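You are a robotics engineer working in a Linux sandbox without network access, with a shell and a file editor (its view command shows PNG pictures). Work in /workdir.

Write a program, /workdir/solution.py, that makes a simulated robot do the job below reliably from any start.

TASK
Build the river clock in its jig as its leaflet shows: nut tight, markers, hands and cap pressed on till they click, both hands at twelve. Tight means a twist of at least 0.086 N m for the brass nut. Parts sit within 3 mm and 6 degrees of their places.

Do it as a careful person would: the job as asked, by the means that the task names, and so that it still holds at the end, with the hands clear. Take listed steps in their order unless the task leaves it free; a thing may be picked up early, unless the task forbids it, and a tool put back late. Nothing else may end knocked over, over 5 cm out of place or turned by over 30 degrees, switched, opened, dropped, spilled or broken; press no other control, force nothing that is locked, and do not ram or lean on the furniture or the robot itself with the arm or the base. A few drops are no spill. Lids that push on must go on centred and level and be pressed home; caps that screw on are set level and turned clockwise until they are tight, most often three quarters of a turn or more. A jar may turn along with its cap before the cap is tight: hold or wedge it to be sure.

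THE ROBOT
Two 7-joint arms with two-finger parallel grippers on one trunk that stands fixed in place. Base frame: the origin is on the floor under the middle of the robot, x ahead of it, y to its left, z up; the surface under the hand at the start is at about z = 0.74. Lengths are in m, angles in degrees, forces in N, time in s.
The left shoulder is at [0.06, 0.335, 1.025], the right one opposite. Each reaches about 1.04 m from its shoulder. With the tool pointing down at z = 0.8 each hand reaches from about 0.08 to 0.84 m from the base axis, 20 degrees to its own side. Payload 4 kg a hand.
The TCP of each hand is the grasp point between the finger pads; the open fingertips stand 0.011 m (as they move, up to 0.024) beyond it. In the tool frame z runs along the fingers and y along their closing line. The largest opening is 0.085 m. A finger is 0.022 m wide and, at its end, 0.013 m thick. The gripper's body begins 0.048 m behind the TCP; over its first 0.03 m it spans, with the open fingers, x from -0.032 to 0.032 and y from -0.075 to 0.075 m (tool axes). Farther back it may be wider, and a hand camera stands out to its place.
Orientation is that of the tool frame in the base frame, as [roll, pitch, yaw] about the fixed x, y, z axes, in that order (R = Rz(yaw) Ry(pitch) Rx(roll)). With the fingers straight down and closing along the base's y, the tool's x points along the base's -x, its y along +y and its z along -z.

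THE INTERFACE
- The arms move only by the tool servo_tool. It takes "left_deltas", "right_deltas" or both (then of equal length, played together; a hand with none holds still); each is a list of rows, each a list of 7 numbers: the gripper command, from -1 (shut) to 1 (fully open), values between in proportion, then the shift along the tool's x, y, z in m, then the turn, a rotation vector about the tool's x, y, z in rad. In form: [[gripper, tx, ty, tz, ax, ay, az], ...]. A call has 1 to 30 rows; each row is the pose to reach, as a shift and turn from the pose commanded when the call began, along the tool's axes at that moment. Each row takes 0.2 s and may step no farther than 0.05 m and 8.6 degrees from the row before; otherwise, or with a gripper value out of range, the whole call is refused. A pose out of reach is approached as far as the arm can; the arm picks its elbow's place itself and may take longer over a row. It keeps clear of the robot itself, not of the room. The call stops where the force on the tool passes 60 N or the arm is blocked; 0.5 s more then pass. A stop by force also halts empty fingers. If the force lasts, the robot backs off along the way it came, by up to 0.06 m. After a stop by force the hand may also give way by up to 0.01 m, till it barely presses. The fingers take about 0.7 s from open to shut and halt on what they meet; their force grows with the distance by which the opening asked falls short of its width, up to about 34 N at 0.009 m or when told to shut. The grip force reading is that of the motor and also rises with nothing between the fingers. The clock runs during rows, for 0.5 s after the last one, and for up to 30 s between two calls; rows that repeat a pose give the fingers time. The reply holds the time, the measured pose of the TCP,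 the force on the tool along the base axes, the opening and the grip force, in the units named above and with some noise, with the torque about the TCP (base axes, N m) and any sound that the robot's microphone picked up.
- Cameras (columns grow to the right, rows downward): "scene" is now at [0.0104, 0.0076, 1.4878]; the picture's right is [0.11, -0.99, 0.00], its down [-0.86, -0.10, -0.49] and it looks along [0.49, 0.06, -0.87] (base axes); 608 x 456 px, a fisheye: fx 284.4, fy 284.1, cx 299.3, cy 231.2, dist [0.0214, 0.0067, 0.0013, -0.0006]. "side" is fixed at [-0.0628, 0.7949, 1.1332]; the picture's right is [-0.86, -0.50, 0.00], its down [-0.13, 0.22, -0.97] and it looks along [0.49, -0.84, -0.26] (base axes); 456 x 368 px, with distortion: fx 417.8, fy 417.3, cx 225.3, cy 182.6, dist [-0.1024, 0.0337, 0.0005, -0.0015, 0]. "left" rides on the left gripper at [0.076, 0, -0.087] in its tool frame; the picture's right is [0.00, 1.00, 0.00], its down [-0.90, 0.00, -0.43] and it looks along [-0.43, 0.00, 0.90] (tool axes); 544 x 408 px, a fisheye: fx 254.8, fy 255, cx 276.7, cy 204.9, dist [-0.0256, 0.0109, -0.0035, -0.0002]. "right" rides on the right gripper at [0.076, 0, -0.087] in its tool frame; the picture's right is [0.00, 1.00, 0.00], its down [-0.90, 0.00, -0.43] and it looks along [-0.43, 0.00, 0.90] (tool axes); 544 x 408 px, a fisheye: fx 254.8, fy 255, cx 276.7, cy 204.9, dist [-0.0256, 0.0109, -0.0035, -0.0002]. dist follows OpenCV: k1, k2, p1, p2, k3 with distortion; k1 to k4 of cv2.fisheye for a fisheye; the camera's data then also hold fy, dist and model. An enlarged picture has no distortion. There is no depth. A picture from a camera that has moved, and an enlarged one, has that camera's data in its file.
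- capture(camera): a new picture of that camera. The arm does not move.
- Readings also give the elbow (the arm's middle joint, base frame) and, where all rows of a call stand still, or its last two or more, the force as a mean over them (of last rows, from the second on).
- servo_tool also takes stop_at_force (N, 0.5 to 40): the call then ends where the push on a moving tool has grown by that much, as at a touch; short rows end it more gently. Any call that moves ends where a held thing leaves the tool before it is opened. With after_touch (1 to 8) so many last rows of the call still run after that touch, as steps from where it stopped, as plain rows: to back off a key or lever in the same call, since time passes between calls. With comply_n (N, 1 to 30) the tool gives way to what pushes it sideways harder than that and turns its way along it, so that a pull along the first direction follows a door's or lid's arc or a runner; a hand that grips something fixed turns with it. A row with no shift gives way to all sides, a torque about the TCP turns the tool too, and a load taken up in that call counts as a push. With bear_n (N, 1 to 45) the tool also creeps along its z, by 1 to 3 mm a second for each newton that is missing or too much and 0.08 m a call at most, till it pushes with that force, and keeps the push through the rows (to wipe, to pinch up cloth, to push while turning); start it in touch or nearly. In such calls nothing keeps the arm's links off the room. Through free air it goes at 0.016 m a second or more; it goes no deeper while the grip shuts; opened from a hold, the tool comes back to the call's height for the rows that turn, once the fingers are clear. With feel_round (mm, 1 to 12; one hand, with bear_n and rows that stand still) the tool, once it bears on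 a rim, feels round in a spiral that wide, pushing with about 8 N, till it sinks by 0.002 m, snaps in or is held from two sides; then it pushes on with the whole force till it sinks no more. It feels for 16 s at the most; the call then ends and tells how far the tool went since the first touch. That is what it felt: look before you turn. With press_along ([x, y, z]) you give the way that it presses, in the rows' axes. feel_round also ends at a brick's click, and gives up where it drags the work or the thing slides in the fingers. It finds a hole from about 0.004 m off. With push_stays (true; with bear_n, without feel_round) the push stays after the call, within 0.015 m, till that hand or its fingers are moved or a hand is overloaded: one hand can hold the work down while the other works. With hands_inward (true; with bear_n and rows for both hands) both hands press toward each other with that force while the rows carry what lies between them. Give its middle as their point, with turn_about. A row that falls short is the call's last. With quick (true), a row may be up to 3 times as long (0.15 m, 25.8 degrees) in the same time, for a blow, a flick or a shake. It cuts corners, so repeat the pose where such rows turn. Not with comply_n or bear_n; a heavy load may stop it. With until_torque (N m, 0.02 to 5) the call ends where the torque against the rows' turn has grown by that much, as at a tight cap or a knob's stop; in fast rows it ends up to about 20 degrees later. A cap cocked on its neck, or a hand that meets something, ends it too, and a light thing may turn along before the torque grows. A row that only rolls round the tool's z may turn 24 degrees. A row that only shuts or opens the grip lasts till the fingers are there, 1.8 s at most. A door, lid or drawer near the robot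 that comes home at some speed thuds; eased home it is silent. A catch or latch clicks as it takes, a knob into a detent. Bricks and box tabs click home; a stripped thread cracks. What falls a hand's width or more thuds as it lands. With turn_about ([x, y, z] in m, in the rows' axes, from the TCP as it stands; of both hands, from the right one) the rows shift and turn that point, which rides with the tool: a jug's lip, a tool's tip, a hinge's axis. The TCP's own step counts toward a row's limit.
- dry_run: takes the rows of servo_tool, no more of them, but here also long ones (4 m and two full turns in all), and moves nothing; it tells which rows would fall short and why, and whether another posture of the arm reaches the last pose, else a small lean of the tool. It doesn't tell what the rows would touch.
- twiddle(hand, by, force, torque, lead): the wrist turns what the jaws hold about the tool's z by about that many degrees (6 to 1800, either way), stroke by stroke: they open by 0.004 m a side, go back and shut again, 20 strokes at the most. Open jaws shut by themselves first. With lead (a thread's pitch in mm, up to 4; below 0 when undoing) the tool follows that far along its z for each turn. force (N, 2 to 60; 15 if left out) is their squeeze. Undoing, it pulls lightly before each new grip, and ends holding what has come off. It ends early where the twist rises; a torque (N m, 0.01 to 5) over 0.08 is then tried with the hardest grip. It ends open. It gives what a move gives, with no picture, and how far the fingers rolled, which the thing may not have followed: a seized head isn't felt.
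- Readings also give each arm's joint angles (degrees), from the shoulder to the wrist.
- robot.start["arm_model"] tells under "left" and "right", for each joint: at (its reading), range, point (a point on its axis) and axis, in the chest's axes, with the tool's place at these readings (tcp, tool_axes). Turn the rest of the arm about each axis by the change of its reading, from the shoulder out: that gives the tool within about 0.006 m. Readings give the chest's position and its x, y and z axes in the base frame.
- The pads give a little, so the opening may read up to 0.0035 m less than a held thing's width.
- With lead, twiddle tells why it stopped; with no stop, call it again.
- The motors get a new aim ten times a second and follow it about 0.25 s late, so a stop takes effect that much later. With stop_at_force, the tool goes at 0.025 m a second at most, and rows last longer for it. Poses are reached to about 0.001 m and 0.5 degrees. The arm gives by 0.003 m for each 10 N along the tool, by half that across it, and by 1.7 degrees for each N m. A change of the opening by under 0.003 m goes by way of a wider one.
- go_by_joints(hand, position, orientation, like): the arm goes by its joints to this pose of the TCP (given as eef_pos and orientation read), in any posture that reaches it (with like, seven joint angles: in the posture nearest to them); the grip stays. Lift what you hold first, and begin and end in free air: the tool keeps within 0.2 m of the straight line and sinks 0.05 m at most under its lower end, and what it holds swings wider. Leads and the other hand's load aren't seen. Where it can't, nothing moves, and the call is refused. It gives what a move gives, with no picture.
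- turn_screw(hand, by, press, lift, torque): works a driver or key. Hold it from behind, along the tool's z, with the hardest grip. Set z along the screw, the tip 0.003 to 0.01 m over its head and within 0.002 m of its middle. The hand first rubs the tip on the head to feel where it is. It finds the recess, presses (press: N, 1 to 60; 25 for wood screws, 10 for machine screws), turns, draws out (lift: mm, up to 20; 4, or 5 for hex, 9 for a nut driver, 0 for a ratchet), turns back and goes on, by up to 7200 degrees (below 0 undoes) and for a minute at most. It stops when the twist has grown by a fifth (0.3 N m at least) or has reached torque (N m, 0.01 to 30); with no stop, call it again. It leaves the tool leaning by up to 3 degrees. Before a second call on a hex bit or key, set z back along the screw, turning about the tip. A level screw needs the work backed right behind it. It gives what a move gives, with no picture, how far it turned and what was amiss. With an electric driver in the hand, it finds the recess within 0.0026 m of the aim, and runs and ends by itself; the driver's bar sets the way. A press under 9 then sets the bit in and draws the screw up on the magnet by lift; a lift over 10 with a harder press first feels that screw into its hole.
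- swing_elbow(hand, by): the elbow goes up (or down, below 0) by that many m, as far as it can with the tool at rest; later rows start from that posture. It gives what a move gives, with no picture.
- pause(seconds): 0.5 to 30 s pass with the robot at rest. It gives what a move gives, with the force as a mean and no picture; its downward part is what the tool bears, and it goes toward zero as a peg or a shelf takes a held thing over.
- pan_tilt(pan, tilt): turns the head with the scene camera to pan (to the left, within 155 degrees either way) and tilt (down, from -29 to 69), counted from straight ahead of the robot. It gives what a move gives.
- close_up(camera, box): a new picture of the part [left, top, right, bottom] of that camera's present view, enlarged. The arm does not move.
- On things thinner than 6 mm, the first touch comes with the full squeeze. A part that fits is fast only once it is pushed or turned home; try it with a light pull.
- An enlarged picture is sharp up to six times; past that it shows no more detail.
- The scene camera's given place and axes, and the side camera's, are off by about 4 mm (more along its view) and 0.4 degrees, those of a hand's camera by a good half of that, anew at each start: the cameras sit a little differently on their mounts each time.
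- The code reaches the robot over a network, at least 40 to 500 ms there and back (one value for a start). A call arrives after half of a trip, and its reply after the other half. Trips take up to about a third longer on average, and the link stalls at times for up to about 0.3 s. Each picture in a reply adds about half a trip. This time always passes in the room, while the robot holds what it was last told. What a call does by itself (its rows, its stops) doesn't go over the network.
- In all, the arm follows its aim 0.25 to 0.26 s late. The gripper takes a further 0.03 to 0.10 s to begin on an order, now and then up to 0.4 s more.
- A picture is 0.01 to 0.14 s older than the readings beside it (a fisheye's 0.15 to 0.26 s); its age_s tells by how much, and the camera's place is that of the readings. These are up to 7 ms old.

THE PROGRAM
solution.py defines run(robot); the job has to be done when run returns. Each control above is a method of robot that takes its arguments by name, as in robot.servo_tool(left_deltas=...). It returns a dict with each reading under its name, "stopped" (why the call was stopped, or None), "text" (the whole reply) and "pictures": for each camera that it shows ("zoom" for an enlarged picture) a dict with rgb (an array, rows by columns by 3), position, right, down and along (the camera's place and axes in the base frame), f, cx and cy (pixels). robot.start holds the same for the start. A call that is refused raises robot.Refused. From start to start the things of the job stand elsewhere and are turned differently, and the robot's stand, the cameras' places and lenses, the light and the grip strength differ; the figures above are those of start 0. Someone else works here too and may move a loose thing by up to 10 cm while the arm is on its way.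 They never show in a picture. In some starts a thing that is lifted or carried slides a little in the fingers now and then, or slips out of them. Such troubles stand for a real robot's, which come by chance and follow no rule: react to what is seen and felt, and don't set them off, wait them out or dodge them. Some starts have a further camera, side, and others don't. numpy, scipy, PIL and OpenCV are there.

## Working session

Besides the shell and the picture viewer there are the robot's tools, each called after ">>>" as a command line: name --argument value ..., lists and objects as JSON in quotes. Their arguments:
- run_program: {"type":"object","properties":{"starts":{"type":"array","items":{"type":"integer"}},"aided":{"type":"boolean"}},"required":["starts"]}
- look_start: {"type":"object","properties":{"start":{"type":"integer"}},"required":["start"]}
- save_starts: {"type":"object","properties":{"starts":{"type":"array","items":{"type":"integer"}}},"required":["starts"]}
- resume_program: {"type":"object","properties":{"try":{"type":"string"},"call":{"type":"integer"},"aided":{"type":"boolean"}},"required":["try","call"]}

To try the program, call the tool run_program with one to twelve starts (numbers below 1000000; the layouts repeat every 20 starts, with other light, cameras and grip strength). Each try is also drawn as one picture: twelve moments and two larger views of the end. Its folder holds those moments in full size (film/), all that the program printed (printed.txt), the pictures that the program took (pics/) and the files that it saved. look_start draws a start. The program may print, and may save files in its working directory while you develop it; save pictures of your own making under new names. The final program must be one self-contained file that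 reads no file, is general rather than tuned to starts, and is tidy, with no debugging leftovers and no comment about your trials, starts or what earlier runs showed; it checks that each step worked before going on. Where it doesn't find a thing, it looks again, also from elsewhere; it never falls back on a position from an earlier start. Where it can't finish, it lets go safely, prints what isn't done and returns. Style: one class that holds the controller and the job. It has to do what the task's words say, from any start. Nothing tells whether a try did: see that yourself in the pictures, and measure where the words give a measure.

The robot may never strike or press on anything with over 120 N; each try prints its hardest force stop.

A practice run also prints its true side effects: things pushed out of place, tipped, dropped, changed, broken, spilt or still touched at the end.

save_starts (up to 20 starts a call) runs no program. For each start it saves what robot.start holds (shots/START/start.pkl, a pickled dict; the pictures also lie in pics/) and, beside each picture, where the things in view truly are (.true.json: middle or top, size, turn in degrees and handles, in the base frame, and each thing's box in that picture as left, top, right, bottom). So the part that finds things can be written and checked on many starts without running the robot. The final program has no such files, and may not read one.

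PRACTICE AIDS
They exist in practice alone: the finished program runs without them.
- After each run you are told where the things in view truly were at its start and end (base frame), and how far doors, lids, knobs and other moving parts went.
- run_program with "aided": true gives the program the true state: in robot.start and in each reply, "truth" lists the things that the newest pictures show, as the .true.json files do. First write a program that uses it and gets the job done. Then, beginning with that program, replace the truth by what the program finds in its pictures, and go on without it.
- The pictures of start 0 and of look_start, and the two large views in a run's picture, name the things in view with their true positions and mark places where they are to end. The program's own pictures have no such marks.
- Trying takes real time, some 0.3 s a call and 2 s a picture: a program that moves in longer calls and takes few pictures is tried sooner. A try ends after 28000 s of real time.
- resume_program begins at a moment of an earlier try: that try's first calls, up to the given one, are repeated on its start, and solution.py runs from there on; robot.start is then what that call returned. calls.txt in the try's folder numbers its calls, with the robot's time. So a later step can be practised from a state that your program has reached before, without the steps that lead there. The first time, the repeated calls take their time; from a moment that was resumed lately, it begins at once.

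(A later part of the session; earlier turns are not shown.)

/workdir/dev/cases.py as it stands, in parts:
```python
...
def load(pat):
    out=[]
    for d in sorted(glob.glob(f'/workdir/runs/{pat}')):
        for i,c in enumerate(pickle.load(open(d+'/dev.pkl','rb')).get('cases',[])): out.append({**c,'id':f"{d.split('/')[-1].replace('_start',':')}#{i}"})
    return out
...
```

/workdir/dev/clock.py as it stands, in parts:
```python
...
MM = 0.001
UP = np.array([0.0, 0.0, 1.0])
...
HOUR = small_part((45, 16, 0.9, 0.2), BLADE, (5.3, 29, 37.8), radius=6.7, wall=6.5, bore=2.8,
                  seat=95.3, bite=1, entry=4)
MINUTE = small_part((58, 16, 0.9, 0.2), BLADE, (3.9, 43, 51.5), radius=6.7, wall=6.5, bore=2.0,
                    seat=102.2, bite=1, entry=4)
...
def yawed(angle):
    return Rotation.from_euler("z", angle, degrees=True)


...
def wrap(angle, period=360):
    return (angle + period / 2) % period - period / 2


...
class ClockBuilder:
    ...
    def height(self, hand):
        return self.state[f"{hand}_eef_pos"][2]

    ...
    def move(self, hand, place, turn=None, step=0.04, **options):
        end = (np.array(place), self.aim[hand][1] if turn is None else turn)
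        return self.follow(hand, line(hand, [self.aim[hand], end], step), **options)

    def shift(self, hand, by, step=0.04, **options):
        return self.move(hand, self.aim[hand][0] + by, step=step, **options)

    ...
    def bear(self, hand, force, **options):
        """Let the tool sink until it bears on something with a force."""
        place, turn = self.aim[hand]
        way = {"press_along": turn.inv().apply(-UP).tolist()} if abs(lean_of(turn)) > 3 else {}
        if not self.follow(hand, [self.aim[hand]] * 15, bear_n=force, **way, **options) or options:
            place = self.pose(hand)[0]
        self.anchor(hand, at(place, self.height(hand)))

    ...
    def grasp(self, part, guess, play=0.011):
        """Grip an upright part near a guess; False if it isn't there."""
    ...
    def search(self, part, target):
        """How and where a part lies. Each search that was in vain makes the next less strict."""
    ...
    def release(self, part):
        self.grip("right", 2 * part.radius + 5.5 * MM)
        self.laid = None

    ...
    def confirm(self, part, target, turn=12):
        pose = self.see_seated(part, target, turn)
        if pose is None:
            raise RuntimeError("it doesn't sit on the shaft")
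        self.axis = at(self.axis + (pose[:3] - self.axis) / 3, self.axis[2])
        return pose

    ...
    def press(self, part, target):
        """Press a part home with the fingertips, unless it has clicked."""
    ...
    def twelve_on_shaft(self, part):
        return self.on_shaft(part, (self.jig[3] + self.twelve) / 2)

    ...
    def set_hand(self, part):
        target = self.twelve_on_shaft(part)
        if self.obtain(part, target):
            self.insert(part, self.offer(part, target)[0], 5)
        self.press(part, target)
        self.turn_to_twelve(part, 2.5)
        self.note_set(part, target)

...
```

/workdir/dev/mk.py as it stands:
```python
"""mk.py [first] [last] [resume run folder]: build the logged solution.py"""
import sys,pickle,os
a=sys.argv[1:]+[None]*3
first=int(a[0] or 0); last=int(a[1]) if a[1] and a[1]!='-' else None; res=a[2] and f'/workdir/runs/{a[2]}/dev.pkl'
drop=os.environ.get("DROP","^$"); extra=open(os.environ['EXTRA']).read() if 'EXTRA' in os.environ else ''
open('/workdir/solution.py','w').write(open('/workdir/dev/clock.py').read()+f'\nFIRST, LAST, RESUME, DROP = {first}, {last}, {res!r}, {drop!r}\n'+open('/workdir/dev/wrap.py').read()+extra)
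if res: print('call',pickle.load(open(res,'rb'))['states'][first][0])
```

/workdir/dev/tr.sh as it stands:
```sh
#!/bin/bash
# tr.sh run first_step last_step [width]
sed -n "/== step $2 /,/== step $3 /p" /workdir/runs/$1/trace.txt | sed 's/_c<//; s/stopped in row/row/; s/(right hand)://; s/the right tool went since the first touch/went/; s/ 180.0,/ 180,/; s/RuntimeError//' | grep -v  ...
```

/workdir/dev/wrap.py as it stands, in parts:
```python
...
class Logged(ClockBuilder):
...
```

```bash
cd /workdir; dev/tr.sh 055_start53 20 21 150 | grep -E "==|!!|TUMBLED|PLAN|FIT|heard|take" | head -40; echo; dev/tr.sh 055_start1004 1 2 150 | grep -v spot_dial | head -40
```

```text
== step 20 hour hand after call 502
    FIT#82 see<grasp score 0.64 at [546.5 -224.4 756.0] yaw 8.1 d [3.2 0.8 0.0] 1.7
506 t1308.2 grip<take r [546.7 -225.2 781.8] 180.1,-0.1,8.0 F[0.3 -0.4 -0.3] op13.4
    FIT#83 see<straighten score 0.18 at [467.7 71.6 865.6] yaw -12.3 d [3.0 1.0 0.0] -12.3
522 t1340.4 shift<probe r [465.9 70.9 866.5] 180,0.1,-0.1 F[-0.9 0.2 0.5] op6.3 heard: snap row 12  touch
    FIT#84 see<see_seated score 0.43 at [465.2 70.4 835.3] yaw -8.8 d [0.1 -0.8 0.0] -8.7
    FIT#85 see<grasp score 0.52 at [466.4 70.7 836.8] yaw -8.6 d [1.2 0.3 0.0] 0.1
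532 t1356.3 grip<take r [466.4 71.0 862.9] 180.2,0.0,-8.5 F[0.0 1.0 0.7] op13.7
    FIT#86 see<straighten score 0.38 at [466.6 70.2 836.8] yaw -8.5 d [0.2 -0.8 0.0] 0.0
    FIT#87 see<see_seated score 0.49 at [465.8 70.0 835.3] yaw -7.5 d [0.7 -1.1 0.0] -7.4
    FIT#88 see<grasp score 0.50 at [465.8 70.0 836.8] yaw -7.2 d [0.0 0.0 0.0] 0.3
547 t1378.0 grip<take r [465.7 69.8 863.2] 180.1,0.2,-7.2 F[0.2 -0.2 0.6] op13.7
    FIT#89 see<straighten score 0.37 at [465.5 69.8 836.8] yaw -7.3 d [-0.3 0.0 0.0] -0.1
    FIT#90 see<see_seated score 0.48 at [464.7 69.7 835.3] yaw -7.3 d [-0.4 -1.4 0.0] -7.2
    FIT#91 see<grasp score 0.51 at [465.6 69.8 836.8] yaw -7.2 d [0.8 0.1 0.0] 0.1
560 t1396.8 grip<take r [465.7 69.9 863.0] 180.1,0.1,-7.0 F[-0.1 2.3 -0.3] op13.6
    FIT#92 see<straighten score 0.36 at [466.1 69.9 836.8] yaw -7.4 d [0.6 -0.1 0.0] -0.4
    FIT#93 see<see_seated score 0.47 at [464.6 71.0 835.3] yaw -7.5 d [-0.5 -0.1 0.0] -7.4
    FIT#94 see<grasp score 0.52 at [465.8 69.3 836.8] yaw -7.3 d [1.2 -1.8 0.0] 0.1
573 t1416.2 grip<take r [466.2 69.7 862.9] 180.2,0.0,-7.5 F[0.2 1.6 -0.7] op13.5
    FIT#95 see<straighten score 0.37 at [465.5 69.9 836.8] yaw -7.4 d [-0.4 0.1 0.0] 0.1
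575 t1418.3 straighten<turn_to_twelve r [466.3 69.0 862.9] 180.5,-0.2,-0.4 F[0.8 3.3 0.2] op13.5 heard: pop
!!  hour hand ("it doesn't point to twelve")
    FIT#96 see<see_seated score 0.45 at [465.6 70.5 835.3] yaw -0.4 d [0.7 -0.1 0.0] -0.3
== step 21 minute hand after call 580

== step 1 movement after call 14
    FIT#8 spot_movement score 0.71 at [378.5 288.1 740.0] yaw -8.1 d [-0.2 -2.3 0.0] 0.0
15 t47.6 settle<travel l [377.2 287.9 840.8] 180,0.4,-8.2 F[-0.6 -0.2 -0.1] op75.3
    FIT#9 fetch_movement score 0.55 at [380.3 288.0 740.0] yaw -8.4 d [1.8 -0.1 0.0] -0.3
17 t52.4 settle<fetch_movement l [378.1 287.7 768.9] 180,0.4,-8.2 F[0.7 -0.1 0.5] op75.3
18 t54.3 grip<take l [378.1 287.6 769.1] 180,0.3,-8.7 F[-0.1 -0.7 -0.1] op55.7
19 t56.0 shift<fetch_movement l [378.1 288.4 790.7] 180,0.3,-8.7 F[-1.0 -1.0 0.6] op55.7
22 t63.0 settle<bring l [465.0 70.4 857.7] 179.9,0.2,-0.6 F[-0.1 0.3 -0.2] op7.7
23 t64.9 settle<set_movement l [468.9 69.3 847.5] 179.6,-0.4,-0.4 F[2.2 2.7 21.0] op7.7
24 t66.2 lower<set_movement l [470.0 70.8 844.6] 179.7,-0.8,-0.4 F[-0.6 4.1 28.5] op7.7
25 t69.9 bear<lower l [465.4 70.9 845.3] 179.9,0.1,-0.6 F[0.3 0.4 3.5] op7.7
!!  movement ('it slipped out of the fingers')
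27 t72.0 grip<unhand l [465.1 70.9 844.3] 180,0.4,-0.6 F[0.1 -0.5 0.0] op15.9
    FIT#14 spot_movement score 0.55 at [469.1 71.1 792.0] yaw 26.3 d [0.2 1.3 0.0] 0.9
34 t96.9 settle<travel l [467.4 73.0 892.4] 179.6,-0.1,-63.6 F[0.7 -0.2 -0.2] op75.5
    FIT#15 fetch_movement score 0.52 at [465.9 73.4 792.0] yaw 25.8 d [-3.2 2.3 0.0] -0.6
36 t101.7 settle<fetch_movement l [466.8 74.0 819.6] 179.9,-0.2,-64.1 F[-0.6 -0.7 0.4] op75.5
37 t103.5 grip<take l [466.8 74.0 820.0] 179.9,-0.2,-64.1 F[0.2 -0.8 -0.3] op56.1
38 t105.2 shift<fetch_movement l [466.2 74.4 842.1] 179.9,-0.2,-64.1 F[0.0 0.1 -1.0] op56.1
!!  movement ('it has to be gripped anew on the bench')
41 t111.6 settle<travel l [381.0 288.2 789.8] 179.8,-0.4,-64.1 F[-0.2 0.5 -0.1] op56.1
42 t114.2 shift<probe l [380.3 287.4 771.3] 179.8,-0.4,-64.1 F[-0.1 0.5 0.3] op56.1 row 10 (left hand): touch
43 t115.4 grip<put_back l [380.4 287.4 771.3] 179.8,-0.4,-64.1 F[0.0 -0.7 0.5] op74.8
    FIT#20 spot_movement score 0.63 at [380.5 283.9 740.0] yaw 25.4 d [-0.6 -0.9 0.0] -1.2
50 t141.5 settle<travel l [379.6 283.5 838.6] 180.1,0.0,-64.6 F[0.1 1.0 0.0] op74.8
    FIT#21 fetch_movement score 0.59 at [381.5 284.7 740.0] yaw 25.7 d [1.0 0.8 0.0] 0.3
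52 t146.3 settle<fetch_movement l [382.2 285.1 767.6] 180,0.1,-64.6 F[-1.1 -0.6 -0.1] op74.8
53 t148.1 grip<take l [382.3 285.1 768.1] 180.2,0.1,-64.3 F[0.3 0.8 -0.3] op56.2
54 t149.8 shift<fetch_movement l [383.6 285.2 790.1] 180.2,0.1,-64.3 F[0.6 -0.3 -0.3] op56.2
57 t156.7 settle<bring l [465.2 68.9 853.9] 180.2,0.1,-89.9 F[-0.1 -0.4 -0.4] op56.2
58 t158.6 settle<set_movement l [464.6 69.5 835.1] 180.2,0.1,-90.3 F[0.0 -0.6 -0.9] op56.2
59 t159.9 lower<set_movement l [464.2 71.4 827.0] 180.2,0.1,-90.3 F[0.0 -0.5 -1.6] op56.2
60 t163.7 bear<lower l [463.4 71.4 817.2] 180.1,0.0,-90.3 F[-0.5 -2.0 6.3] op56.2
62 t165.7 grip<set_movement l [463.3 71.4 817.2] 180.1,0.1,-90.3 F[-0.9 0.6 -1.0] op68.9
68 t177.8 grip<calibrate r [464.7 -4.7 918.1] 180.1,-0.1,89.8 F[0.2 -0.3 0.8] op60.4
    FIT#22 calibrate score 0.45 at [-0.5 -0.9 3.4] yaw 0.0 d [-0.5 -0.9 3.4] 0.0
70 t179.8 grip<calibrate r [465.2 -3.8 918.8] 180.1,-0.1,89.8 F[0.7 0.2 0.0] op30.3
    FIT#23 calibrate score 0.48 at [-0.8 -0.6 3.6] yaw 0.0 d [-0.8 -0.6 3.6] 0.0
    FIT#24 check_movement score 0.69 at [464.6 71.8 789.0] yaw -0.1 d [0.1 1.3 0.0] 0.1
== step 2 rubber washer after call 76
```

```bash
cd /workdir; sed -n '/== step 13 /,/!!/p' runs/055_start1009/trace.txt | cut -c1-170 | head -14; echo; sed -n '/^575 /,/== step 22/p' runs/055_start53/trace.txt | grep -E "heard|==|insert|press|push|bear" | cut -c1-150; echo; grep -l "heard: pop" runs/0[45]*/trace.txt; for f in runs/0[45]*/trace.txt; do grep -A4 "straighten<turn_to_twelve" $f | grep -E "turn_to_twelve|see_seated" | cut -c1-130 | sed "s|^|${f:5:12} |"; done | grep -v "^055_start53" | head -24
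```

```text
== step 13 marker 7 after call 346
347 t848.2 rise<travel r [408.9 41.2 914.5] 179.9,0.1,90.1 F[0.4 -0.7 0.5] op17.7
349 t852.9 settle<travel r [444.8 -284.2 810.0] 180.0,0.2,90.1 F[0.5 0.1 -0.4] op22.3
    FIT#62 see<grasp score 0.52 at [446.9 -278.6 756.0] yaw 90.0 d [1.9 4.9 0.0] 0.0
351 t855.6 settle<descend r [446.7 -278.7 780.1] 179.9,0.1,90.1 F[-1.3 0.7 -0.2] op22.3
353 t858.1 settle<descend r [447.8 -278.5 782.8] 179.9,0.1,90.1 F[0.3 -0.6 0.5] op22.3
355 t860.7 settle<descend r [446.4 -278.9 782.0] 179.9,0.1,90.1 F[-0.7 0.4 0.4] op22.5
356 t861.6 grip<take r [446.4 -278.9 782.0] 179.9,0.1,90.1 F[0.5 -0.2 -0.8] op11.7
357 t863.0 rise<bring r [445.6 -277.7 807.3] 179.9,0.1,90.1 F[0.2 -0.5 -0.1] op11.7
359 t868.7 settle<bring r [415.7 38.4 876.2] 180.1,-0.2,90.3 F[-1.3 -0.4 0.6] op0.0 heard: thud, thud stopped in row 22 (right hand): the held thing left the tool;  the m
!!  marker 7 RuntimeError('the right arm: stopped in row 22 (right hand): the held thing left the tool; the commanded pose is now the measured one')

575 t1418.3 straighten<turn_to_twelve r [466.3 69.0 862.9] 180.5,-0.2,-0.4 F[0.8 3.3 0.2] op13.5 heard: pop
== step 21 minute hand after call 580
593 t1450.4 lower<insert r [463.7 71.5 882.3] 179.8,0.0,0.0 F[0.3 0.1 -0.5] op13.7
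594 t1454.2 bear<lower r [466.6 71.2 868.1] 179.9,-0.2,0.0 F[1.9 -2.3 4.5] op13.7 heard: snap
== step 22 cap after call 600

runs/045_start3/trace.txt
runs/045_start7/trace.txt
runs/047_start1006/trace.txt
runs/049_start34/trace.txt
runs/054_start206/trace.txt
runs/055_start53/trace.txt
049_start36/ 463 t1076.9 straighten<turn_to_twelve r [467.8 70.6 862.3] 179.9,-0.1,-1.1 F[0.2 -1.9 0.8] op13.6
049_start36/ 465 t1079.8 rise<see_seated r [467.8 70.2 884.7] 179.9,-0.2,-1.3 F[0.3 0.1 -0.1] op18.5
049_start36/ 467 t1082.9 settle<see_seated r [466.4 69.0 887.9] 179.9,-0.2,-1.3 F[0.9 -0.3 -0.4] op33.8
049_start36/     FIT#82 see<see_seated score 0.45 at [466.5 71.4 835.3] yaw -1.0 d [0.2 1.4 0.0] 0.4
```

```bash
cd /workdir; cat > /tmp/cal.py <<'EOF'
import re,glob,numpy as np
out=[]
for d in sorted(glob.glob('/workdir/runs/04[6-9]*')+glob.glob('/workdir/runs/05*')):
    try: t=open(d+'/trace.txt').read()
    except: continue
    c=[(float(a),np.array(b.split(),float)) for a,b in re.findall(r'calibrate score ([\d.]+) at \[([^\]]*)\]',t)]
    m=re.search(r'check_dial score \S+ at \[\S+ \S+ (\S+)\]',t)
    if len(c)<4: continue
    for h,(a,b) in zip('LR',(c[:2],c[2:4])):
        if np.abs(a[1]-b[1]).max()>2.2 or min(a[0],b[0])<0.3: print(d.split('/')[-1],h,a[0],a[1],b[0],b[1],m and round(float(m[1])-826,1))
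    if m: out.append(float(m[1])-826)
print(len(out),np.round(np.sort(out),1).tolist())
EOF
python3 /tmp/cal.py; python3 - <<'EOF'
import pickle,cv2,numpy as np
ims=[]
for run,ids in (('055_start56',(1,2,10,11)),('055_start53',(83,84,86,96))):
    ov=pickle.load(open(f'/workdir/runs/{run}/dev.pkl','rb'))['ov']
    ims.append(np.hstack([cv2.imdecode(np.frombuffer(ov[i][1],'u1'),1) for i in ids]))
cv2.imwrite('/tmp/m.png',np.vstack(ims))
EOF
```

```text
050_start48 L 0.24 [ 0.1 -1.1 -8.9] 0.43 [-1.1 -1.1  3.5] 0.5
050_start52 R 0.36 [0.4 0.7 1.1] 0.31 [ 1.6  0.4 -1.6] -0.5
052_start55 R 0.39 [ 2.4 -2.2 -0.3] 0.35 [ 3.5 -1.9 -2.6] -0.5
052_start56 R 0.37 [-2.5 -1.3  2.2] 0.25 [-2.6 -1.1 -9.5] -0.5
053_start105 L 0.34 [ 4.2 -1.6 -5.4] 0.41 [ 2.8 -2.4 -2.5] -0.8
054_start107 L 0.4 [ 0.4 -1.4  0.1] 0.43 [ 2.2 -1.4 -2.6] -1.0
054_start208 L 0.27 [ 1.6  0.1 -3.7] 0.39 [ 1.2  0.1 -3.1] -0.2
055_start56 R 0.36 [-2.2 -1.9  2.1] 0.26 [-3.1 -1.8 -7.1] -5.0
64 [-5.0, -1.8, -1.8, -1.8, -1.8, -1.0, -1.0, -1.0, -1.0, -0.8, -0.8, -0.8, -0.8, -0.5, -0.5, -0.5, -0.5, -0.5, -0.5, -0.5, -0.2, -0.2, -0.2, -0.2, -0.2, -0.2, -0.2, -0.2, 0.0, 0.0, 0.0, 0.0, 0.0, 0.0, 0.0, 0.2, 0.2, 0.2, 0.2, 0.2, 0.5, 0.5, 0.5, 0.5, 0.5, 0.5, 0.5, 0.5, 0.8, 0.8, 0.8, 1.0, 1.0, 1.0, 1.2, 1.2, 1.2, 1.2, 1.5, 1.5, 3.2, 3.5, 5.2, 6.2]
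```

View /tmp/m.png

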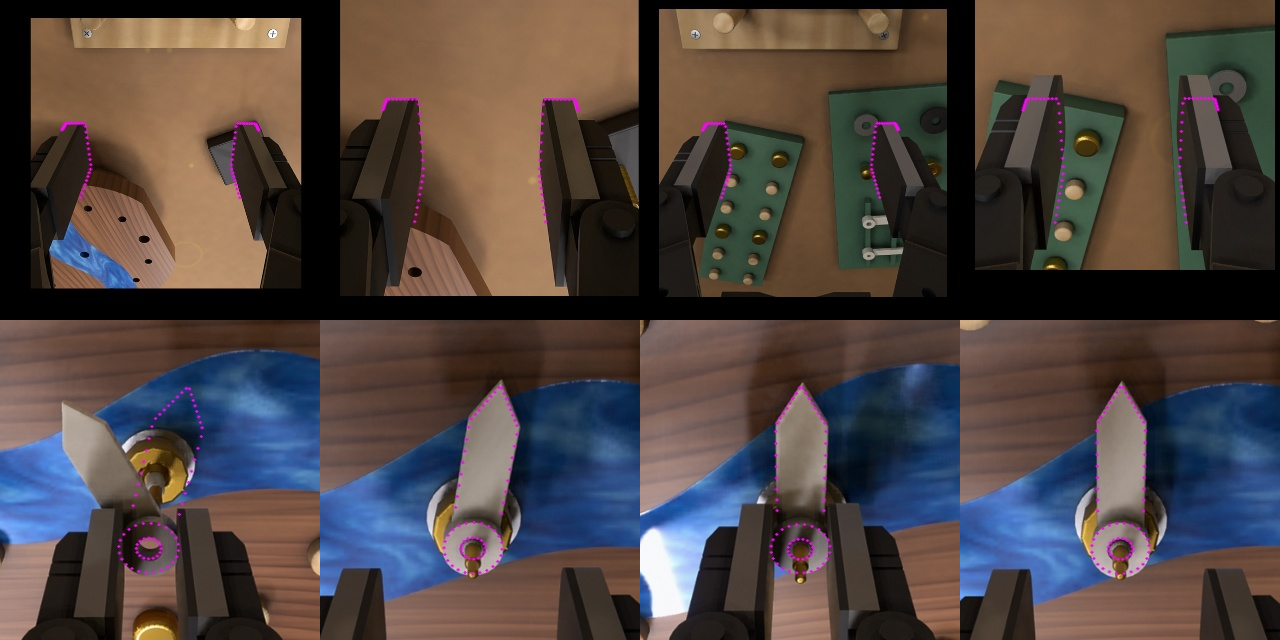

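```bash
cd /workdir; for r in 054_start206 047_start1006 049_start34; do echo "#### $r"; grep -E "^== |heard: pop" runs/$r/trace.txt | grep -B1 "heard: pop" | cut -c1-60; grep -B7 -A7 "heard: pop" runs/$r/trace.txt | cut -c1-150 | head -18; done; grep -B3 -A3 "heard: pop" runs/045_start7/trace.txt | cut -c1-150 | head -12;  cat runs/045_start7/printed.txt | cut -c1-170 | head -20; for f in runs/04[79]*/trace.txt runs/05*/trace.txt; do sed -n '/== step .* hour hand/,/== step .* cap/p' $f | grep "see<straighten" | awk '{print $4}'; done | sort | uniq -c | tr '\n' ' ' | tr -s ' '
```

```text
#### 054_start206
== step 21 minute hand after call 454
470 t1166.1 grip<release r [468.5 70.9 870.4] 180.0,0.0,-1.2
461 t1148.2 rise<bring r [550.2 -332.3 794.5] 180.1,0.0,6.6 F[-0.1 0.8 -0.9] op13.7
463 t1154.8 settle<bring r [475.4 29.9 889.9] 179.7,-0.2,-0.2 F[-0.1 -0.5 -0.1] op13.7
464 t1157.0 settle<bring r [466.9 68.9 889.1] 179.8,-0.2,-0.2 F[0.1 0.4 0.1] op13.7
    FIT#85 see<straighten score 0.44 at [465.5 69.0 864.0] yaw 0.3 d [-0.4 0.2 0.0] 0.5
466 t1158.8 straighten<offer r [466.8 68.9 889.0] 179.9,0.0,-0.7 F[0.2 -0.3 -0.5] op13.7
467 t1160.2 lower<insert r [466.0 69.3 880.8] 179.9,0.0,-0.7 F[0.0 -0.3 -0.2] op13.7
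468 t1164.0 bear<lower r [467.1 69.2 869.8] 179.9,0.1,-0.7 F[-2.0 -0.5 4.0] op13.7 heard: snap
470 t1166.1 grip<release r [468.5 70.9 870.4] 180.0,0.0,-1.2 F[0.1 -0.1 -0.1] op19.2 heard: pop
471 t1167.7 rise<see_seated r [467.9 69.0 883.1] 180.0,0.1,-1.2 F[0.7 0.6 -0.3] op19.2
473 t1170.6 settle<see_seated r [465.8 70.2 886.9] 179.9,0.0,-0.7 F[1.6 -0.3 0.7] op33.5
    FIT#86 see<see_seated score 0.54 at [466.0 70.3 842.2] yaw 0.1 d [-0.2 0.3 0.0] 0.5
== step 22 cap after call 474
475 t1173.5 rise<travel r [466.9 70.2 915.9] 179.9,0.0,-0.7 F[-0.3 0.1 -0.1] op33.5
477 t1180.0 settle<travel r [531.6 -208.0 815.1] 179.9,-0.1,120.0 F[-0.3 -0.1 0.2] op23.4
478 t1181.1 settle<travel r [532.6 -209.6 811.9] 179.8,-0.1,120.0 F[-0.4 -0.1 0.0] op23.4
#### 047_start1006
== step 23 minute hand after call 445
461 t1259.1 grip<release r [465.3 71.0 869.1] 180.1,0.1,-11.
452 t1238.3 rise<bring r [546.5 -332.7 795.4] 180.1,0.1,6.5 F[0.3 0.0 -0.1] op13.6
454 t1245.4 settle<bring r [469.9 30.9 891.4] 179.9,0.0,0.4 F[0.3 0.4 -0.5] op12.9
455 t1247.9 settle<bring r [463.1 69.3 893.3] 180.0,0.0,0.4 F[0.4 0.4 -0.5] op12.9
    FIT#79 see<straighten score 0.43 at [462.3 69.2 866.8] yaw 11.8 d [-1.9 -0.1 0.0] 11.4
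457 t1250.7 straighten<offer r [461.2 70.3 892.9] 180.1,0.0,-10.8 F[-0.2 0.3 -0.3] op12.9
458 t1252.3 lower<insert r [463.8 69.1 883.1] 180.1,0.0,-10.8 F[0.4 -0.6 0.2] op12.9
459 t1256.4 bear<lower r [465.3 71.0 869.2] 180.1,-0.3,-10.8 F[1.9 -0.3 4.5] op12.9 heard: snap
461 t1259.1 grip<release r [465.3 71.0 869.1] 180.1,0.1,-11.3 F[-0.2 0.1 0.8] op19.2 heard: pop
462 t1261.0 rise<see_seated r [464.8 70.1 883.1] 180.1,0.0,-11.3 F[0.3 0.2 -0.3] op19.2
464 t1264.8 settle<see_seated r [464.1 69.6 889.8] 180.0,-0.1,0.6 F[-0.3 -0.1 0.0] op33.1
    FIT#80 see<see_seated score 0.46 at [463.4 69.7 842.2] yaw 0.6 d [-0.7 -0.4 0.0] 0.3
== step 24 cap after call 465
466 t1268.5 rise<travel r [462.7 70.0 914.6] 180.0,-0.1,0.6 F[0.5 -0.6 1.0] op33.1
468 t1275.7 settle<travel r [534.5 -210.6 815.8] 179.9,0.1,119.9 F[-0.7 0.5 -0.8] op24.0
469 t1277.1 settle<travel r [534.0 -212.0 810.6] 179.9,0.1,119.9 F[-0.1 0.3 -0.6] op24.0
#### 049_start34
== step 20 cap after call 553
663 t1459.9 grip<lay_down r [491.2 50.0 854.0] 179.9,20.0,12
656 t1448.6 lean<travel r [521.0 21.7 918.7] 179.8,-10.2,142.0 F[0.3 0.3 -0.3] op12.1
657 t1449.8 lean<travel r [519.9 19.8 919.5] 179.6,-0.1,142.1 F[0.0 0.0 -0.6] op12.1
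658 t1451.2 travel<lay_down r [491.2 48.4 916.0] 180.2,0.1,124.0 F[0.2 -0.4 -0.4] op12.1
659 t1452.4 lean<travel r [491.7 48.1 916.5] 179.8,9.9,124.1 F[0.3 -0.6 -0.3] op12.1
660 t1453.8 lean<travel r [490.8 49.4 915.4] 179.9,20.3,124.0 F[0.0 0.2 0.0] op12.1
661 t1456.0 settle<travel r [489.5 48.1 865.1] 179.9,20.0,124.1 F[0.2 0.0 -0.6] op12.1
662 t1458.8 shift<probe r [491.2 50.0 854.0] 179.9,20.0,124.1 F[-0.2 -0.9 1.0] op12.1 stopped in row 10 (right hand): touch
663 t1459.9 grip<lay_down r [491.2 50.0 854.0] 179.9,20.0,124.1 F[0.7 0.0 0.0] op22.5 heard: pop
664 t1462.3 shift<lay_down r [485.5 57.3 896.3] 179.9,20.0,124.1 F[0.0 0.3 0.7] op22.5
665 t1464.0 rise<travel r [486.6 56.1 915.2] 179.9,20.0,124.1 F[-0.4 0.2 0.3] op22.5
667 t1466.4 lean<travel r [486.0 56.4 915.9] 180.0,10.2,124.2 F[-0.7 -0.3 0.3] op22.5
668 t1467.7 lean<travel r [487.6 57.4 915.6] 179.8,-0.1,124.2 F[-0.8 -0.1 0.0] op22.5
669 t1470.8 settle<travel r [543.3 -36.3 915.3] 180.0,0.0,89.9 F[-0.5 0.6 -0.2] op30.6
671 t1474.1 settle<travel r [415.9 -35.1 915.1] 180.0,0.0,89.9 F[-0.7 -0.2 -0.4] op30.6
    TUMBLED#12 CAP ev 65 score 0.67 guess [495.5 41.3 833.0] at [500.1 35.2 829.0] yaw 353 tilt 156
    FIT#20 see<grasp score 0.47 at [463.8 69.7 835.3] yaw 0.7 d [-0.7 -1.4 0.0] 0.4
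86 t144.9 settle<grasp r [463.0 70.0 861.2] 179.8,0.0,0.8 F[-0.3 0.0 0.3] op24.5
87 t146.0 grip<take r [463.1 69.9 861.3] 179.8,0.0,0.8 F[0.0 -0.3 0.4] op13.6
88 t147.3 run<<module> r [463.4 70.2 861.4] 179.8,-0.1,3.3 F[-1.2 0.2 -1.1] op13.6 heard: pop stopped in row 3 (right hand): the torque grew by the am
89 t148.7 grip<release r [463.4 70.2 861.4] 179.8,-0.1,3.3 F[0.5 -0.4 0.7] op18.9
90 t150.2 rise<see_seated r [464.7 69.2 882.2] 179.8,-0.2,3.3 F[0.1 -0.6 -0.3] op18.9
92 t153.1 settle<see_seated r [463.1 70.1 887.8] 179.8,-0.1,-0.1 F[-0.8 0.3 0.3] op33.1
--
    FIT#28 see<grasp score 0.54 at [465.1 70.5 842.2] yaw -0.2 d [1.1 -0.7 0.0] 0.0
132 t216.4 settle<grasp r [465.7 71.3 867.3] 179.9,-0.1,-0.2 F[0.1 -0.1 0.0] op24.2
133 t217.7 grip<take r [465.8 71.3 867.7] 179.9,-0.1,-0.2 F[0.4 -0.2 0.7] op13.4
134 t220.7 run<<module> r [465.8 71.0 867.5] 179.9,-0.1,11.7 F[-0.1 1.3 0.4] op13.4 heard: pop
yaw 0.3
 turned 12 stopped in row 3 (right hand): the torque grew by the amount asked; the commanded pose is now the measured one [0.01, 0.01, 0.04] [179.8, -0.1, 3.3]
yaw 2.4
 turned -12 None [-0.01, 0.01, 0.05] [179.7, -0.1, -9.4]
yaw -7.8 [('clock movement', -90.0)]
yaw -0.2
 turned 12 None [0.0, 0.04, 0.01] [179.9, -0.1, 11.7]
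yaw 9.4
 turned -12 None [0.02, -0.02, -0.01] [180.0, -0.1, -2.1]
yaw -2.5 [('clock movement', -90.0)]
t 244.5
 1 0.18 2 0.36 6 0.37 4 0.38 5 0.39 6 0.40 4 0.41 10 0.42 8 0.43 7 0.44 9 0.45 3 0.46 4 0.47 1 0.48 1 0.50 
```

```bash
cd /workdir; head -3 runs/055_start53/calls.txt | cut -c1-200; grep -c -i "pop" runs/05[1-5]*/calls.txt | grep -v ":0"; sed -n '/^470 /,$p' runs/054_start206/trace.txt | grep heard | cut -c1-140
cat > /tmp/x.py <<'EOF'
_call = Logged.call
def _c(self, control, **kw):
    r = _call(self, control, **kw)
    for l in r['text'].split('\n'):
        if l.startswith('heard'): print('   ', _N[0], control, l)
    return r
Logged.call = _c
def _exp(self):
    def note(s): print(s, 'z', round(self.height('right') * 1000, 1), 'clicks', self.clicks)
    def tryit(name, f):
        self.clicks = 0
        try: f()
        except RuntimeError as e: print('  !!', e)
        note(name)
    target = self.twelve_on_shaft(HOUR)
    tryit('press', lambda: self.press(HOUR, target))
    def hold():
        pose = self.confirm(HOUR, target, 180); pose[3] = wrap(pose[3]); print('  yaw', round(pose[3], 1)); self.grasp(HOUR, pose + [0, 0, 1.5 * MM, 0])
    def turn(a): self.move('right', self.aim['right'][0], yawed(a) * self.aim['right'][1])
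    tryit('grasp', hold)
    tryit('turn 7', lambda: turn(7))
    tryit('turn 7', lambda: turn(7))
    tryit('push', self.push)
    tryit('lift 4', lambda: self.shift('right', 4 * MM * UP, MM))
    tryit('turn -14', lambda: turn(-14))
    tryit('lower', lambda: self.bear('right', 5))
    tryit('push', self.push)
    for d in ((1, 0), (0, 1), (-1, 0), (0, -1)):
        tryit(f'shift {d}', lambda: (self.shift('right', 2 * MM * np.array([*d, 0]), MM), self.shift('right', -2 * MM * np.array([*d, 0]), MM)))
        tryit('push', self.push)
    tryit('release', lambda: self.release(HOUR))
    tryit('press', lambda: self.press(HOUR, target))
    tryit('grasp', hold)
    tryit('lift 2', lambda: self.shift('right', 2 * MM * UP, MM))
    tryit('lift 2', lambda: self.shift('right', 2 * MM * UP, MM))
    tryit('lift 2', lambda: self.shift('right', 2 * MM * UP, MM))
    tryit('release', lambda: self.release(HOUR))
    tryit('press', lambda: self.press(HOUR, target))
Logged.steps = lambda self: [('exp', partial(_exp, self))]
TRIES = 1
EOF
EXTRA=/tmp/x.py python3 dev/mk.py 21 - 055_start53
```

```text
1 2.9 s go_by_joints
2 7.3 s go_by_joints
3 8.7 s pan_tilt
470 t1166.1 grip<release r [468.5 70.9 870.4] 180.0,0.0,-1.2 F[0.1 -0.1 -0.1] op19.2 heard: pop
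494 t1228.6 bear<push r [465.4 70.2 876.0] 179.8,-0.3,90.1 F[-0.7 -0.1 16.6] op12.4 heard: snap
call 580
```

>>> resume_program --try "055_start53" --call 580

```text
start 53: the program ran to its end; ended at 1510 s after 55 calls; force stops 0; side effects: none; picture: runs/056_start53/film.png
truly, at the start (base frame, m): clock movement middle [0.378, 0.235, 0.772], turned -112.0 degrees; river dial middle [0.557, 0.276, 0.799], turned -65.0 degrees; rubber washer middle [0.592, -0.092, 0.757], turned -82.0 degrees; steel washer middle [0.528, -0.1, 0.757], turned -82.0 degrees; brass hour marker middle [0.406, -0.098, 0.755], turned -97.0 degrees; maple hour marker middle [0.402, -0.135, 0.755], turned -97.0 degrees; maple hour marker middle [0.397, -0.173, 0.755], turned -97.0 degrees; brass hour marker middle [0.392, -0.211, 0.755], turned -97.0 degrees; maple hour marker middle [0.387, -0.249, 0.755], turned -97.0 degrees; maple hour marker middle [0.383, -0.286, 0.755], turned -97.0 degrees; brass hour marker middle [0.448, -0.103, 0.755], turned -97.0 degrees; maple hour marker middle [0.443, -0.141, 0.755], turned -97.0 degrees; maple hour marker middle [0.438, -0.178, 0.755], turned -97.0 degrees; brass hour marker middle [0.434, -0.216, 0.755], turned -97.0 degrees; maple hour marker middle [0.429, -0.254, 0.755], turned -97.0 degrees; maple hour marker middle [0.424, -0.291, 0.755], turned -97.0 degrees
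truly, at the end (base frame, m): clock movement middle [0.465, 0.07, 0.821], turned -90.0 degrees; river dial middle [0.47, 0.069, 0.817], turned -90.0 degrees; rubber washer middle [0.465, 0.07, 0.806], turned -115.0 degrees; steel washer middle [0.465, 0.07, 0.827], turned -111.0 degrees; brass hour marker middle [0.465, 0.006, 0.824], turned -99.0 degrees; maple hour marker middle [0.433, 0.124, 0.824], turned -98.0 degrees; maple hour marker middle [0.433, 0.015, 0.824], turned -101.0 degrees; brass hour marker middle [0.401, 0.069, 0.824], turned -98.0 degrees; maple hour marker middle [-0.059, -0.21, 0.051], turned -26.0 degrees; maple hour marker middle [0.519, 0.101, 0.824], turned -98.0 degrees; brass hour marker middle [0.527, 0.069, 0.824], turned -99.0 degrees; maple hour marker middle [0.496, 0.124, 0.824], turned -100.0 degrees; maple hour marker middle [0.519, 0.038, 0.824], turned -98.0 degrees; brass hour marker middle [0.464, 0.129, 0.831], turned -110.0 degrees; maple hour marker middle [0.496, 0.015, 0.824], turned -96.0 degrees; maple hour marker middle [0.41, 0.101, 0.824], turned -101.0 degrees
  !! it isn't in its place
press z 863.6 clicks 0
  !! it doesn't sit on the shaft
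grasp z 889.5 clicks 0
turn 7 z 888.4 clicks 0
turn 7 z 887.6 clicks 0
push z 849.0 clicks 0
lift 4 z 855.5 clicks 0
turn -14 z 853.4 clicks 0
lower z 848.5 clicks 0
push z 849.1 clicks 0
shift (1, 0) z 849.7 clicks 0
push z 849.8 clicks 0
shift (0, 1) z 849.0 clicks 0
push z 848.0 clicks 0
shift (-1, 0) z 848.9 clicks 0
push z 848.9 clicks 0
shift (0, -1) z 849.1 clicks 0
push z 849.1 clicks 0
release z 850.7 clicks 0
  !! the right arm: stopped in row 5 (right hand): the held thing left the tool; the commanded pose is now the measured one
press z 866.8 clicks 0
  yaw 80.8
grasp z 891.9 clicks 0
lift 2 z 894.5 clicks 0
lift 2 z 895.3 clicks 0
lift 2 z 897.8 clicks 0
release z 897.7 clicks 0
  !! it isn't in its place
press z 863.5 clicks 0
The clock is built.
t 1509.7 calls 635
```

```bash
cd /workdir; cat > /tmp/x.py <<'EOF'
import os
_n = int(os.getcwd().split('start')[-1]) if 'start' in os.getcwd() else 0
_call = Logged.call; _H = []
def _c(self, control, **kw):
    r = _call(self, control, **kw)
    _H.extend(control[:2] + ':' + l[7:] for l in r['text'].split('\n') if l.startswith('heard'))
    return r
Logged.call = _c
def _exp(self, part):
    def tryit(name, f):
        self.clicks = 0
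        try: f()
        except RuntimeError as e: _H.append('!!' + str(e)[:30])
        print(name, round(self.height('right') * 1000, 1), *_H, end='; '); _H.clear()
    self.twelve = self.jig[3]
    target = self.twelve_on_shaft(part)
    tryit('set', lambda: self.set_hand(part))
    def hold():
        pose = self.confirm(part, target, 180); pose[3] = wrap(pose[3]); _H.append(f'yaw {pose[3]:.1f}'); self.grasp(part, pose + [0, 0, 1.5 * MM, 0])
    def turn(a): self.move('right', self.aim['right'][0], yawed(a) * self.aim['right'][1])
    tryit('grasp', hold)
    tryit('turn 8', lambda: turn(8))
    tryit('turn 8', lambda: turn(8))
    tryit('release', lambda: self.release(part))
    tryit('press', lambda: self.press(part, target))
    tryit('grasp', hold)
    tryit('turn -16', lambda: turn(-16))
    tryit('push', self.push)
    tryit('lift 4', lambda: self.shift('right', 4 * MM * UP, MM))
    tryit('lower', lambda: self.bear('right', 5))
    tryit('push', self.push)
    for d in ((1.5, 0), (0, 1.5), (-3, 0), (0, -3)):
        tryit(f'shift {d}', lambda: (self.shift('right', MM * np.array([*d, 0]), MM), self.shift('right', -MM * np.array([*d, 0]), MM)))
        tryit('push', self.push)
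    for k in range(4): tryit('lift 1.5', lambda: (self.shift('right', 1.5 * MM * UP, MM), _H.append(f"F{self.state['right_ft_force'][2]}")))
    tryit('release', lambda: self.release(part))
    tryit('press', lambda: self.press(part, target))
    tryit('press', lambda: self.press(part, target))
    tryit('look', lambda: _H.append(f"yaw {self.confirm(part, target, 180)[3]:.1f}"))
    print()
_steps = Logged.steps
Logged.steps = lambda self: _steps(self)[:2] + [('hour', partial(_exp, self, HOUR)), ('minute', partial(_exp, self, MINUTE))]
TRIES = 1
EOF
EXTRA=/tmp/x.py python3 dev/mk.py 0 -
```

```text
(no output)
```

>>> run_program --starts '[201,204]'

```text
start 201: the program ran to its end; ended at 438 s after 248 calls; force stops 0; side effects: none; picture: runs/057_start201/film.png
truly, at the start (base frame, m): clock movement middle [0.38, 0.268, 0.772], turned -82.0 degrees; river dial middle [0.549, 0.302, 0.799], turned -70.0 degrees; rubber washer middle [0.624, -0.129, 0.757], turned -92.0 degrees; steel washer middle [0.56, -0.127, 0.757], turned -92.0 degrees; brass hour marker middle [0.353, -0.059, 0.755], turned -86.0 degrees; maple hour marker middle [0.356, -0.097, 0.755], turned -86.0 degrees; maple hour marker middle [0.359, -0.135, 0.755], turned -86.0 degrees; brass hour marker middle [0.362, -0.173, 0.755], turned -86.0 degrees; maple hour marker middle [0.365, -0.211, 0.755], turned -86.0 degrees; maple hour marker middle [0.368, -0.248, 0.755], turned -86.0 degrees; brass hour marker middle [0.395, -0.056, 0.755], turned -86.0 degrees; maple hour marker middle [0.398, -0.094, 0.755], turned -86.0 degrees; maple hour marker middle [0.401, -0.132, 0.755], turned -86.0 degrees; brass hour marker middle [0.404, -0.169, 0.755], turned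 -86.0 degrees; maple hour marker middle [0.407, -0.207, 0.755], turned -86.0 degrees; maple hour marker middle [0.409, -0.245, 0.755], turned -86.0 degrees
truly, at the end (base frame, m): clock movement middle [0.466, 0.071, 0.821], turned -90.0 degrees; river dial middle [0.549, 0.302, 0.799], turned -70.0 degrees; rubber washer middle [0.624, -0.129, 0.757], turned -92.0 degrees; steel washer middle [0.56, -0.127, 0.757], turned -92.0 degrees; brass hour marker middle [0.353, -0.059, 0.755], turned -86.0 degrees; maple hour marker middle [0.356, -0.097, 0.755], turned -86.0 degrees; maple hour marker middle [0.359, -0.135, 0.755], turned -86.0 degrees; brass hour marker middle [0.362, -0.173, 0.755], turned -86.0 degrees; maple hour marker middle [0.365, -0.211, 0.755], turned -86.0 degrees; maple hour marker middle [0.368, -0.248, 0.755], turned -86.0 degrees; brass hour marker middle [0.395, -0.056, 0.755], turned -86.0 degrees; maple hour marker middle [0.398, -0.094, 0.755], turned -86.0 degrees; maple hour marker middle [0.401, -0.132, 0.755], turned -86.0 degrees; brass hour marker middle [0.404, -0.169, 0.755], turned -86.0 degrees; maple hour marker middle [0.407, -0.207, 0.755], turned -86.0 degrees; maple hour marker middle [0.409, -0.245, 0.755], turned -86.0 degrees
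set 887.2 se:snap; grasp 862.7 yaw -0.1; turn 8 863.0 se:pop; turn 8 862.9; release 863.0; press 868.0 se:snap; grasp 863.0 yaw 14.9; turn -16 863.8 se:pop; push 862.5 se:snap; lift 4 865.8; lower 862.7; push 862.6; shift (1.5, 0) 862.7; push 862.6; shift (0, 1.5) 862.7; push 862.7; shift (-3, 0) 864.7; push 863.7; shift (0, -3) 864.3; push 862.2; lift 1.5 863.5 F-0.6; lift 1.5 865.4 F-0.7; lift 1.5 866.5 F-0.6; lift 1.5 867.5 F0.3; release 867.5; press 866.3; press 867.5 !!it didn't click; look 889.0 yaw -1.0; 
set 886.8 se:snap; grasp 869.2 yaw -0.1; turn 8 869.4 se:pop; turn 8 869.5; release 869.2; press 872.2 se:snap; grasp 868.8 yaw 13.9; turn -16 869.6 se:pop; push 869.2 se:snap; lift 4 872.8; lower 869.0; push 869.1; shift (1.5, 0) 870.6; push 869.8; shift (0, 1.5) 868.3; push 869.3; shift (-3, 0) 869.3; push 868.8; shift (0, -3) 869.2; push 869.4; lift 1.5 870.7 F0.0; lift 1.5 871.0 F-0.5; lift 1.5 873.3 F-0.8; lift 1.5 874.2 F0.0; release 874.1; press 873.2; press 872.5; look 887.4 yaw -2.0; 
The clock is built.
t 437.5 calls 248

start 204: the program ran to its end; ended at 392 s after 234 calls; force stops 0; side effects: none; picture: runs/057_start204/film.png
truly, at the start (base frame, m): clock movement middle [0.38, 0.289, 0.772], turned -98.0 degrees; river dial middle [0.546, 0.268, 0.799], turned -111.0 degrees; rubber washer middle [0.614, -0.104, 0.757], turned -90.0 degrees; steel washer middle [0.55, -0.105, 0.757], turned -90.0 degrees; brass hour marker middle [0.375, -0.071, 0.755], turned -98.0 degrees; maple hour marker middle [0.37, -0.108, 0.755], turned -98.0 degrees; maple hour marker middle [0.364, -0.146, 0.755], turned -98.0 degrees; brass hour marker middle [0.358, -0.183, 0.755], turned -98.0 degrees; maple hour marker middle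 [0.353, -0.221, 0.755], turned -98.0 degrees; maple hour marker middle [0.347, -0.259, 0.755], turned -98.0 degrees; brass hour marker middle [0.417, -0.077, 0.755], turned -98.0 degrees; maple hour marker middle [0.411, -0.114, 0.755], turned -98.0 degrees; maple hour marker middle [0.405, -0.152, 0.755], turned -98.0 degrees; brass hour marker middle [0.4, -0.19, 0.755], turned -98.0 degrees; maple hour marker middle [0.394, -0.227, 0.755], turned -98.0 degrees; maple hour marker middle [0.389, -0.265, 0.755], turned -98.0 degrees
truly, at the end (base frame, m): clock movement middle [0.465, 0.07, 0.821], turned -90.0 degrees; river dial middle [0.546, 0.268, 0.799], turned -111.0 degrees; rubber washer middle [0.614, -0.104, 0.757], turned -90.0 degrees; steel washer middle [0.55, -0.105, 0.757], turned -90.0 degrees; brass hour marker middle [0.375, -0.071, 0.755], turned -98.0 degrees; maple hour marker middle [0.37, -0.108, 0.755], turned -98.0 degrees; maple hour marker middle [0.364, -0.146, 0.755], turned -98.0 degrees; brass hour marker middle [0.358, -0.183, 0.755], turned -98.0 degrees; maple hour marker middle [0.353, -0.221, 0.755], turned -98.0 degrees; maple hour marker middle [0.347, -0.259, 0.755], turned -98.0 degrees; brass hour marker middle [0.417, -0.077, 0.755], turned -98.0 degrees; maple hour marker middle [0.411, -0.114, 0.755], turned -98.0 degrees; maple hour marker middle [0.405, -0.152, 0.755], turned -98.0 degrees; brass hour marker middle [0.4, -0.19, 0.755], turned -98.0 degrees; maple hour marker middle [0.394, -0.227, 0.755], turned -98.0 degrees; maple hour marker middle [0.389, -0.265, 0.755], turned -98.0 degrees
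set 886.9 se:snap; grasp 862.2 yaw 0.6; turn 8 862.2; turn 8 862.8; release 862.3; press 866.1; grasp 862.4 yaw 1.0; turn -16 862.6 se:pop; push 862.1 se:snap; lift 4 865.9; lower 861.0; push 861.8; shift (1.5, 0) 861.0; push 862.0; shift (0, 1.5) 862.3; push 861.7; shift (-3, 0) 861.5; push 858.8; shift (0, -3) 858.8; push 858.7; lift 1.5 860.2 F0.7; lift 1.5 862.3 F-1.3; lift 1.5 863.3 F-1.3; lift 1.5 865.3 F-0.4; release 865.3; press 867.0; press 866.8; look 888.1 yaw -10.2; 
set 887.6 se:snap; grasp 869.2 yaw 0.5; turn 8 869.1 se:pop; turn 8 869.2; release 869.4; press 873.2 se:snap; grasp 869.4 yaw 14.8; turn -16 869.5 se:pop; push 865.7 se:snap; lift 4 869.0; lower 865.5; push 865.6; shift (1.5, 0) 867.0; push 864.6; shift (0, 1.5) 866.8; push 866.0; shift (-3, 0) 866.8 se:pop; push 865.1 se:snap; shift (0, -3) 866.4; push 865.3; lift 1.5 866.3 F-0.8; lift 1.5 868.3 F-0.5; lift 1.5 870.0 F0.4; lift 1.5 871.4 F-1.5; release 871.6; press 873.6; press 872.8; look 887.5 yaw -0.7; 
The clock is built.
t 391.9 calls 234
```

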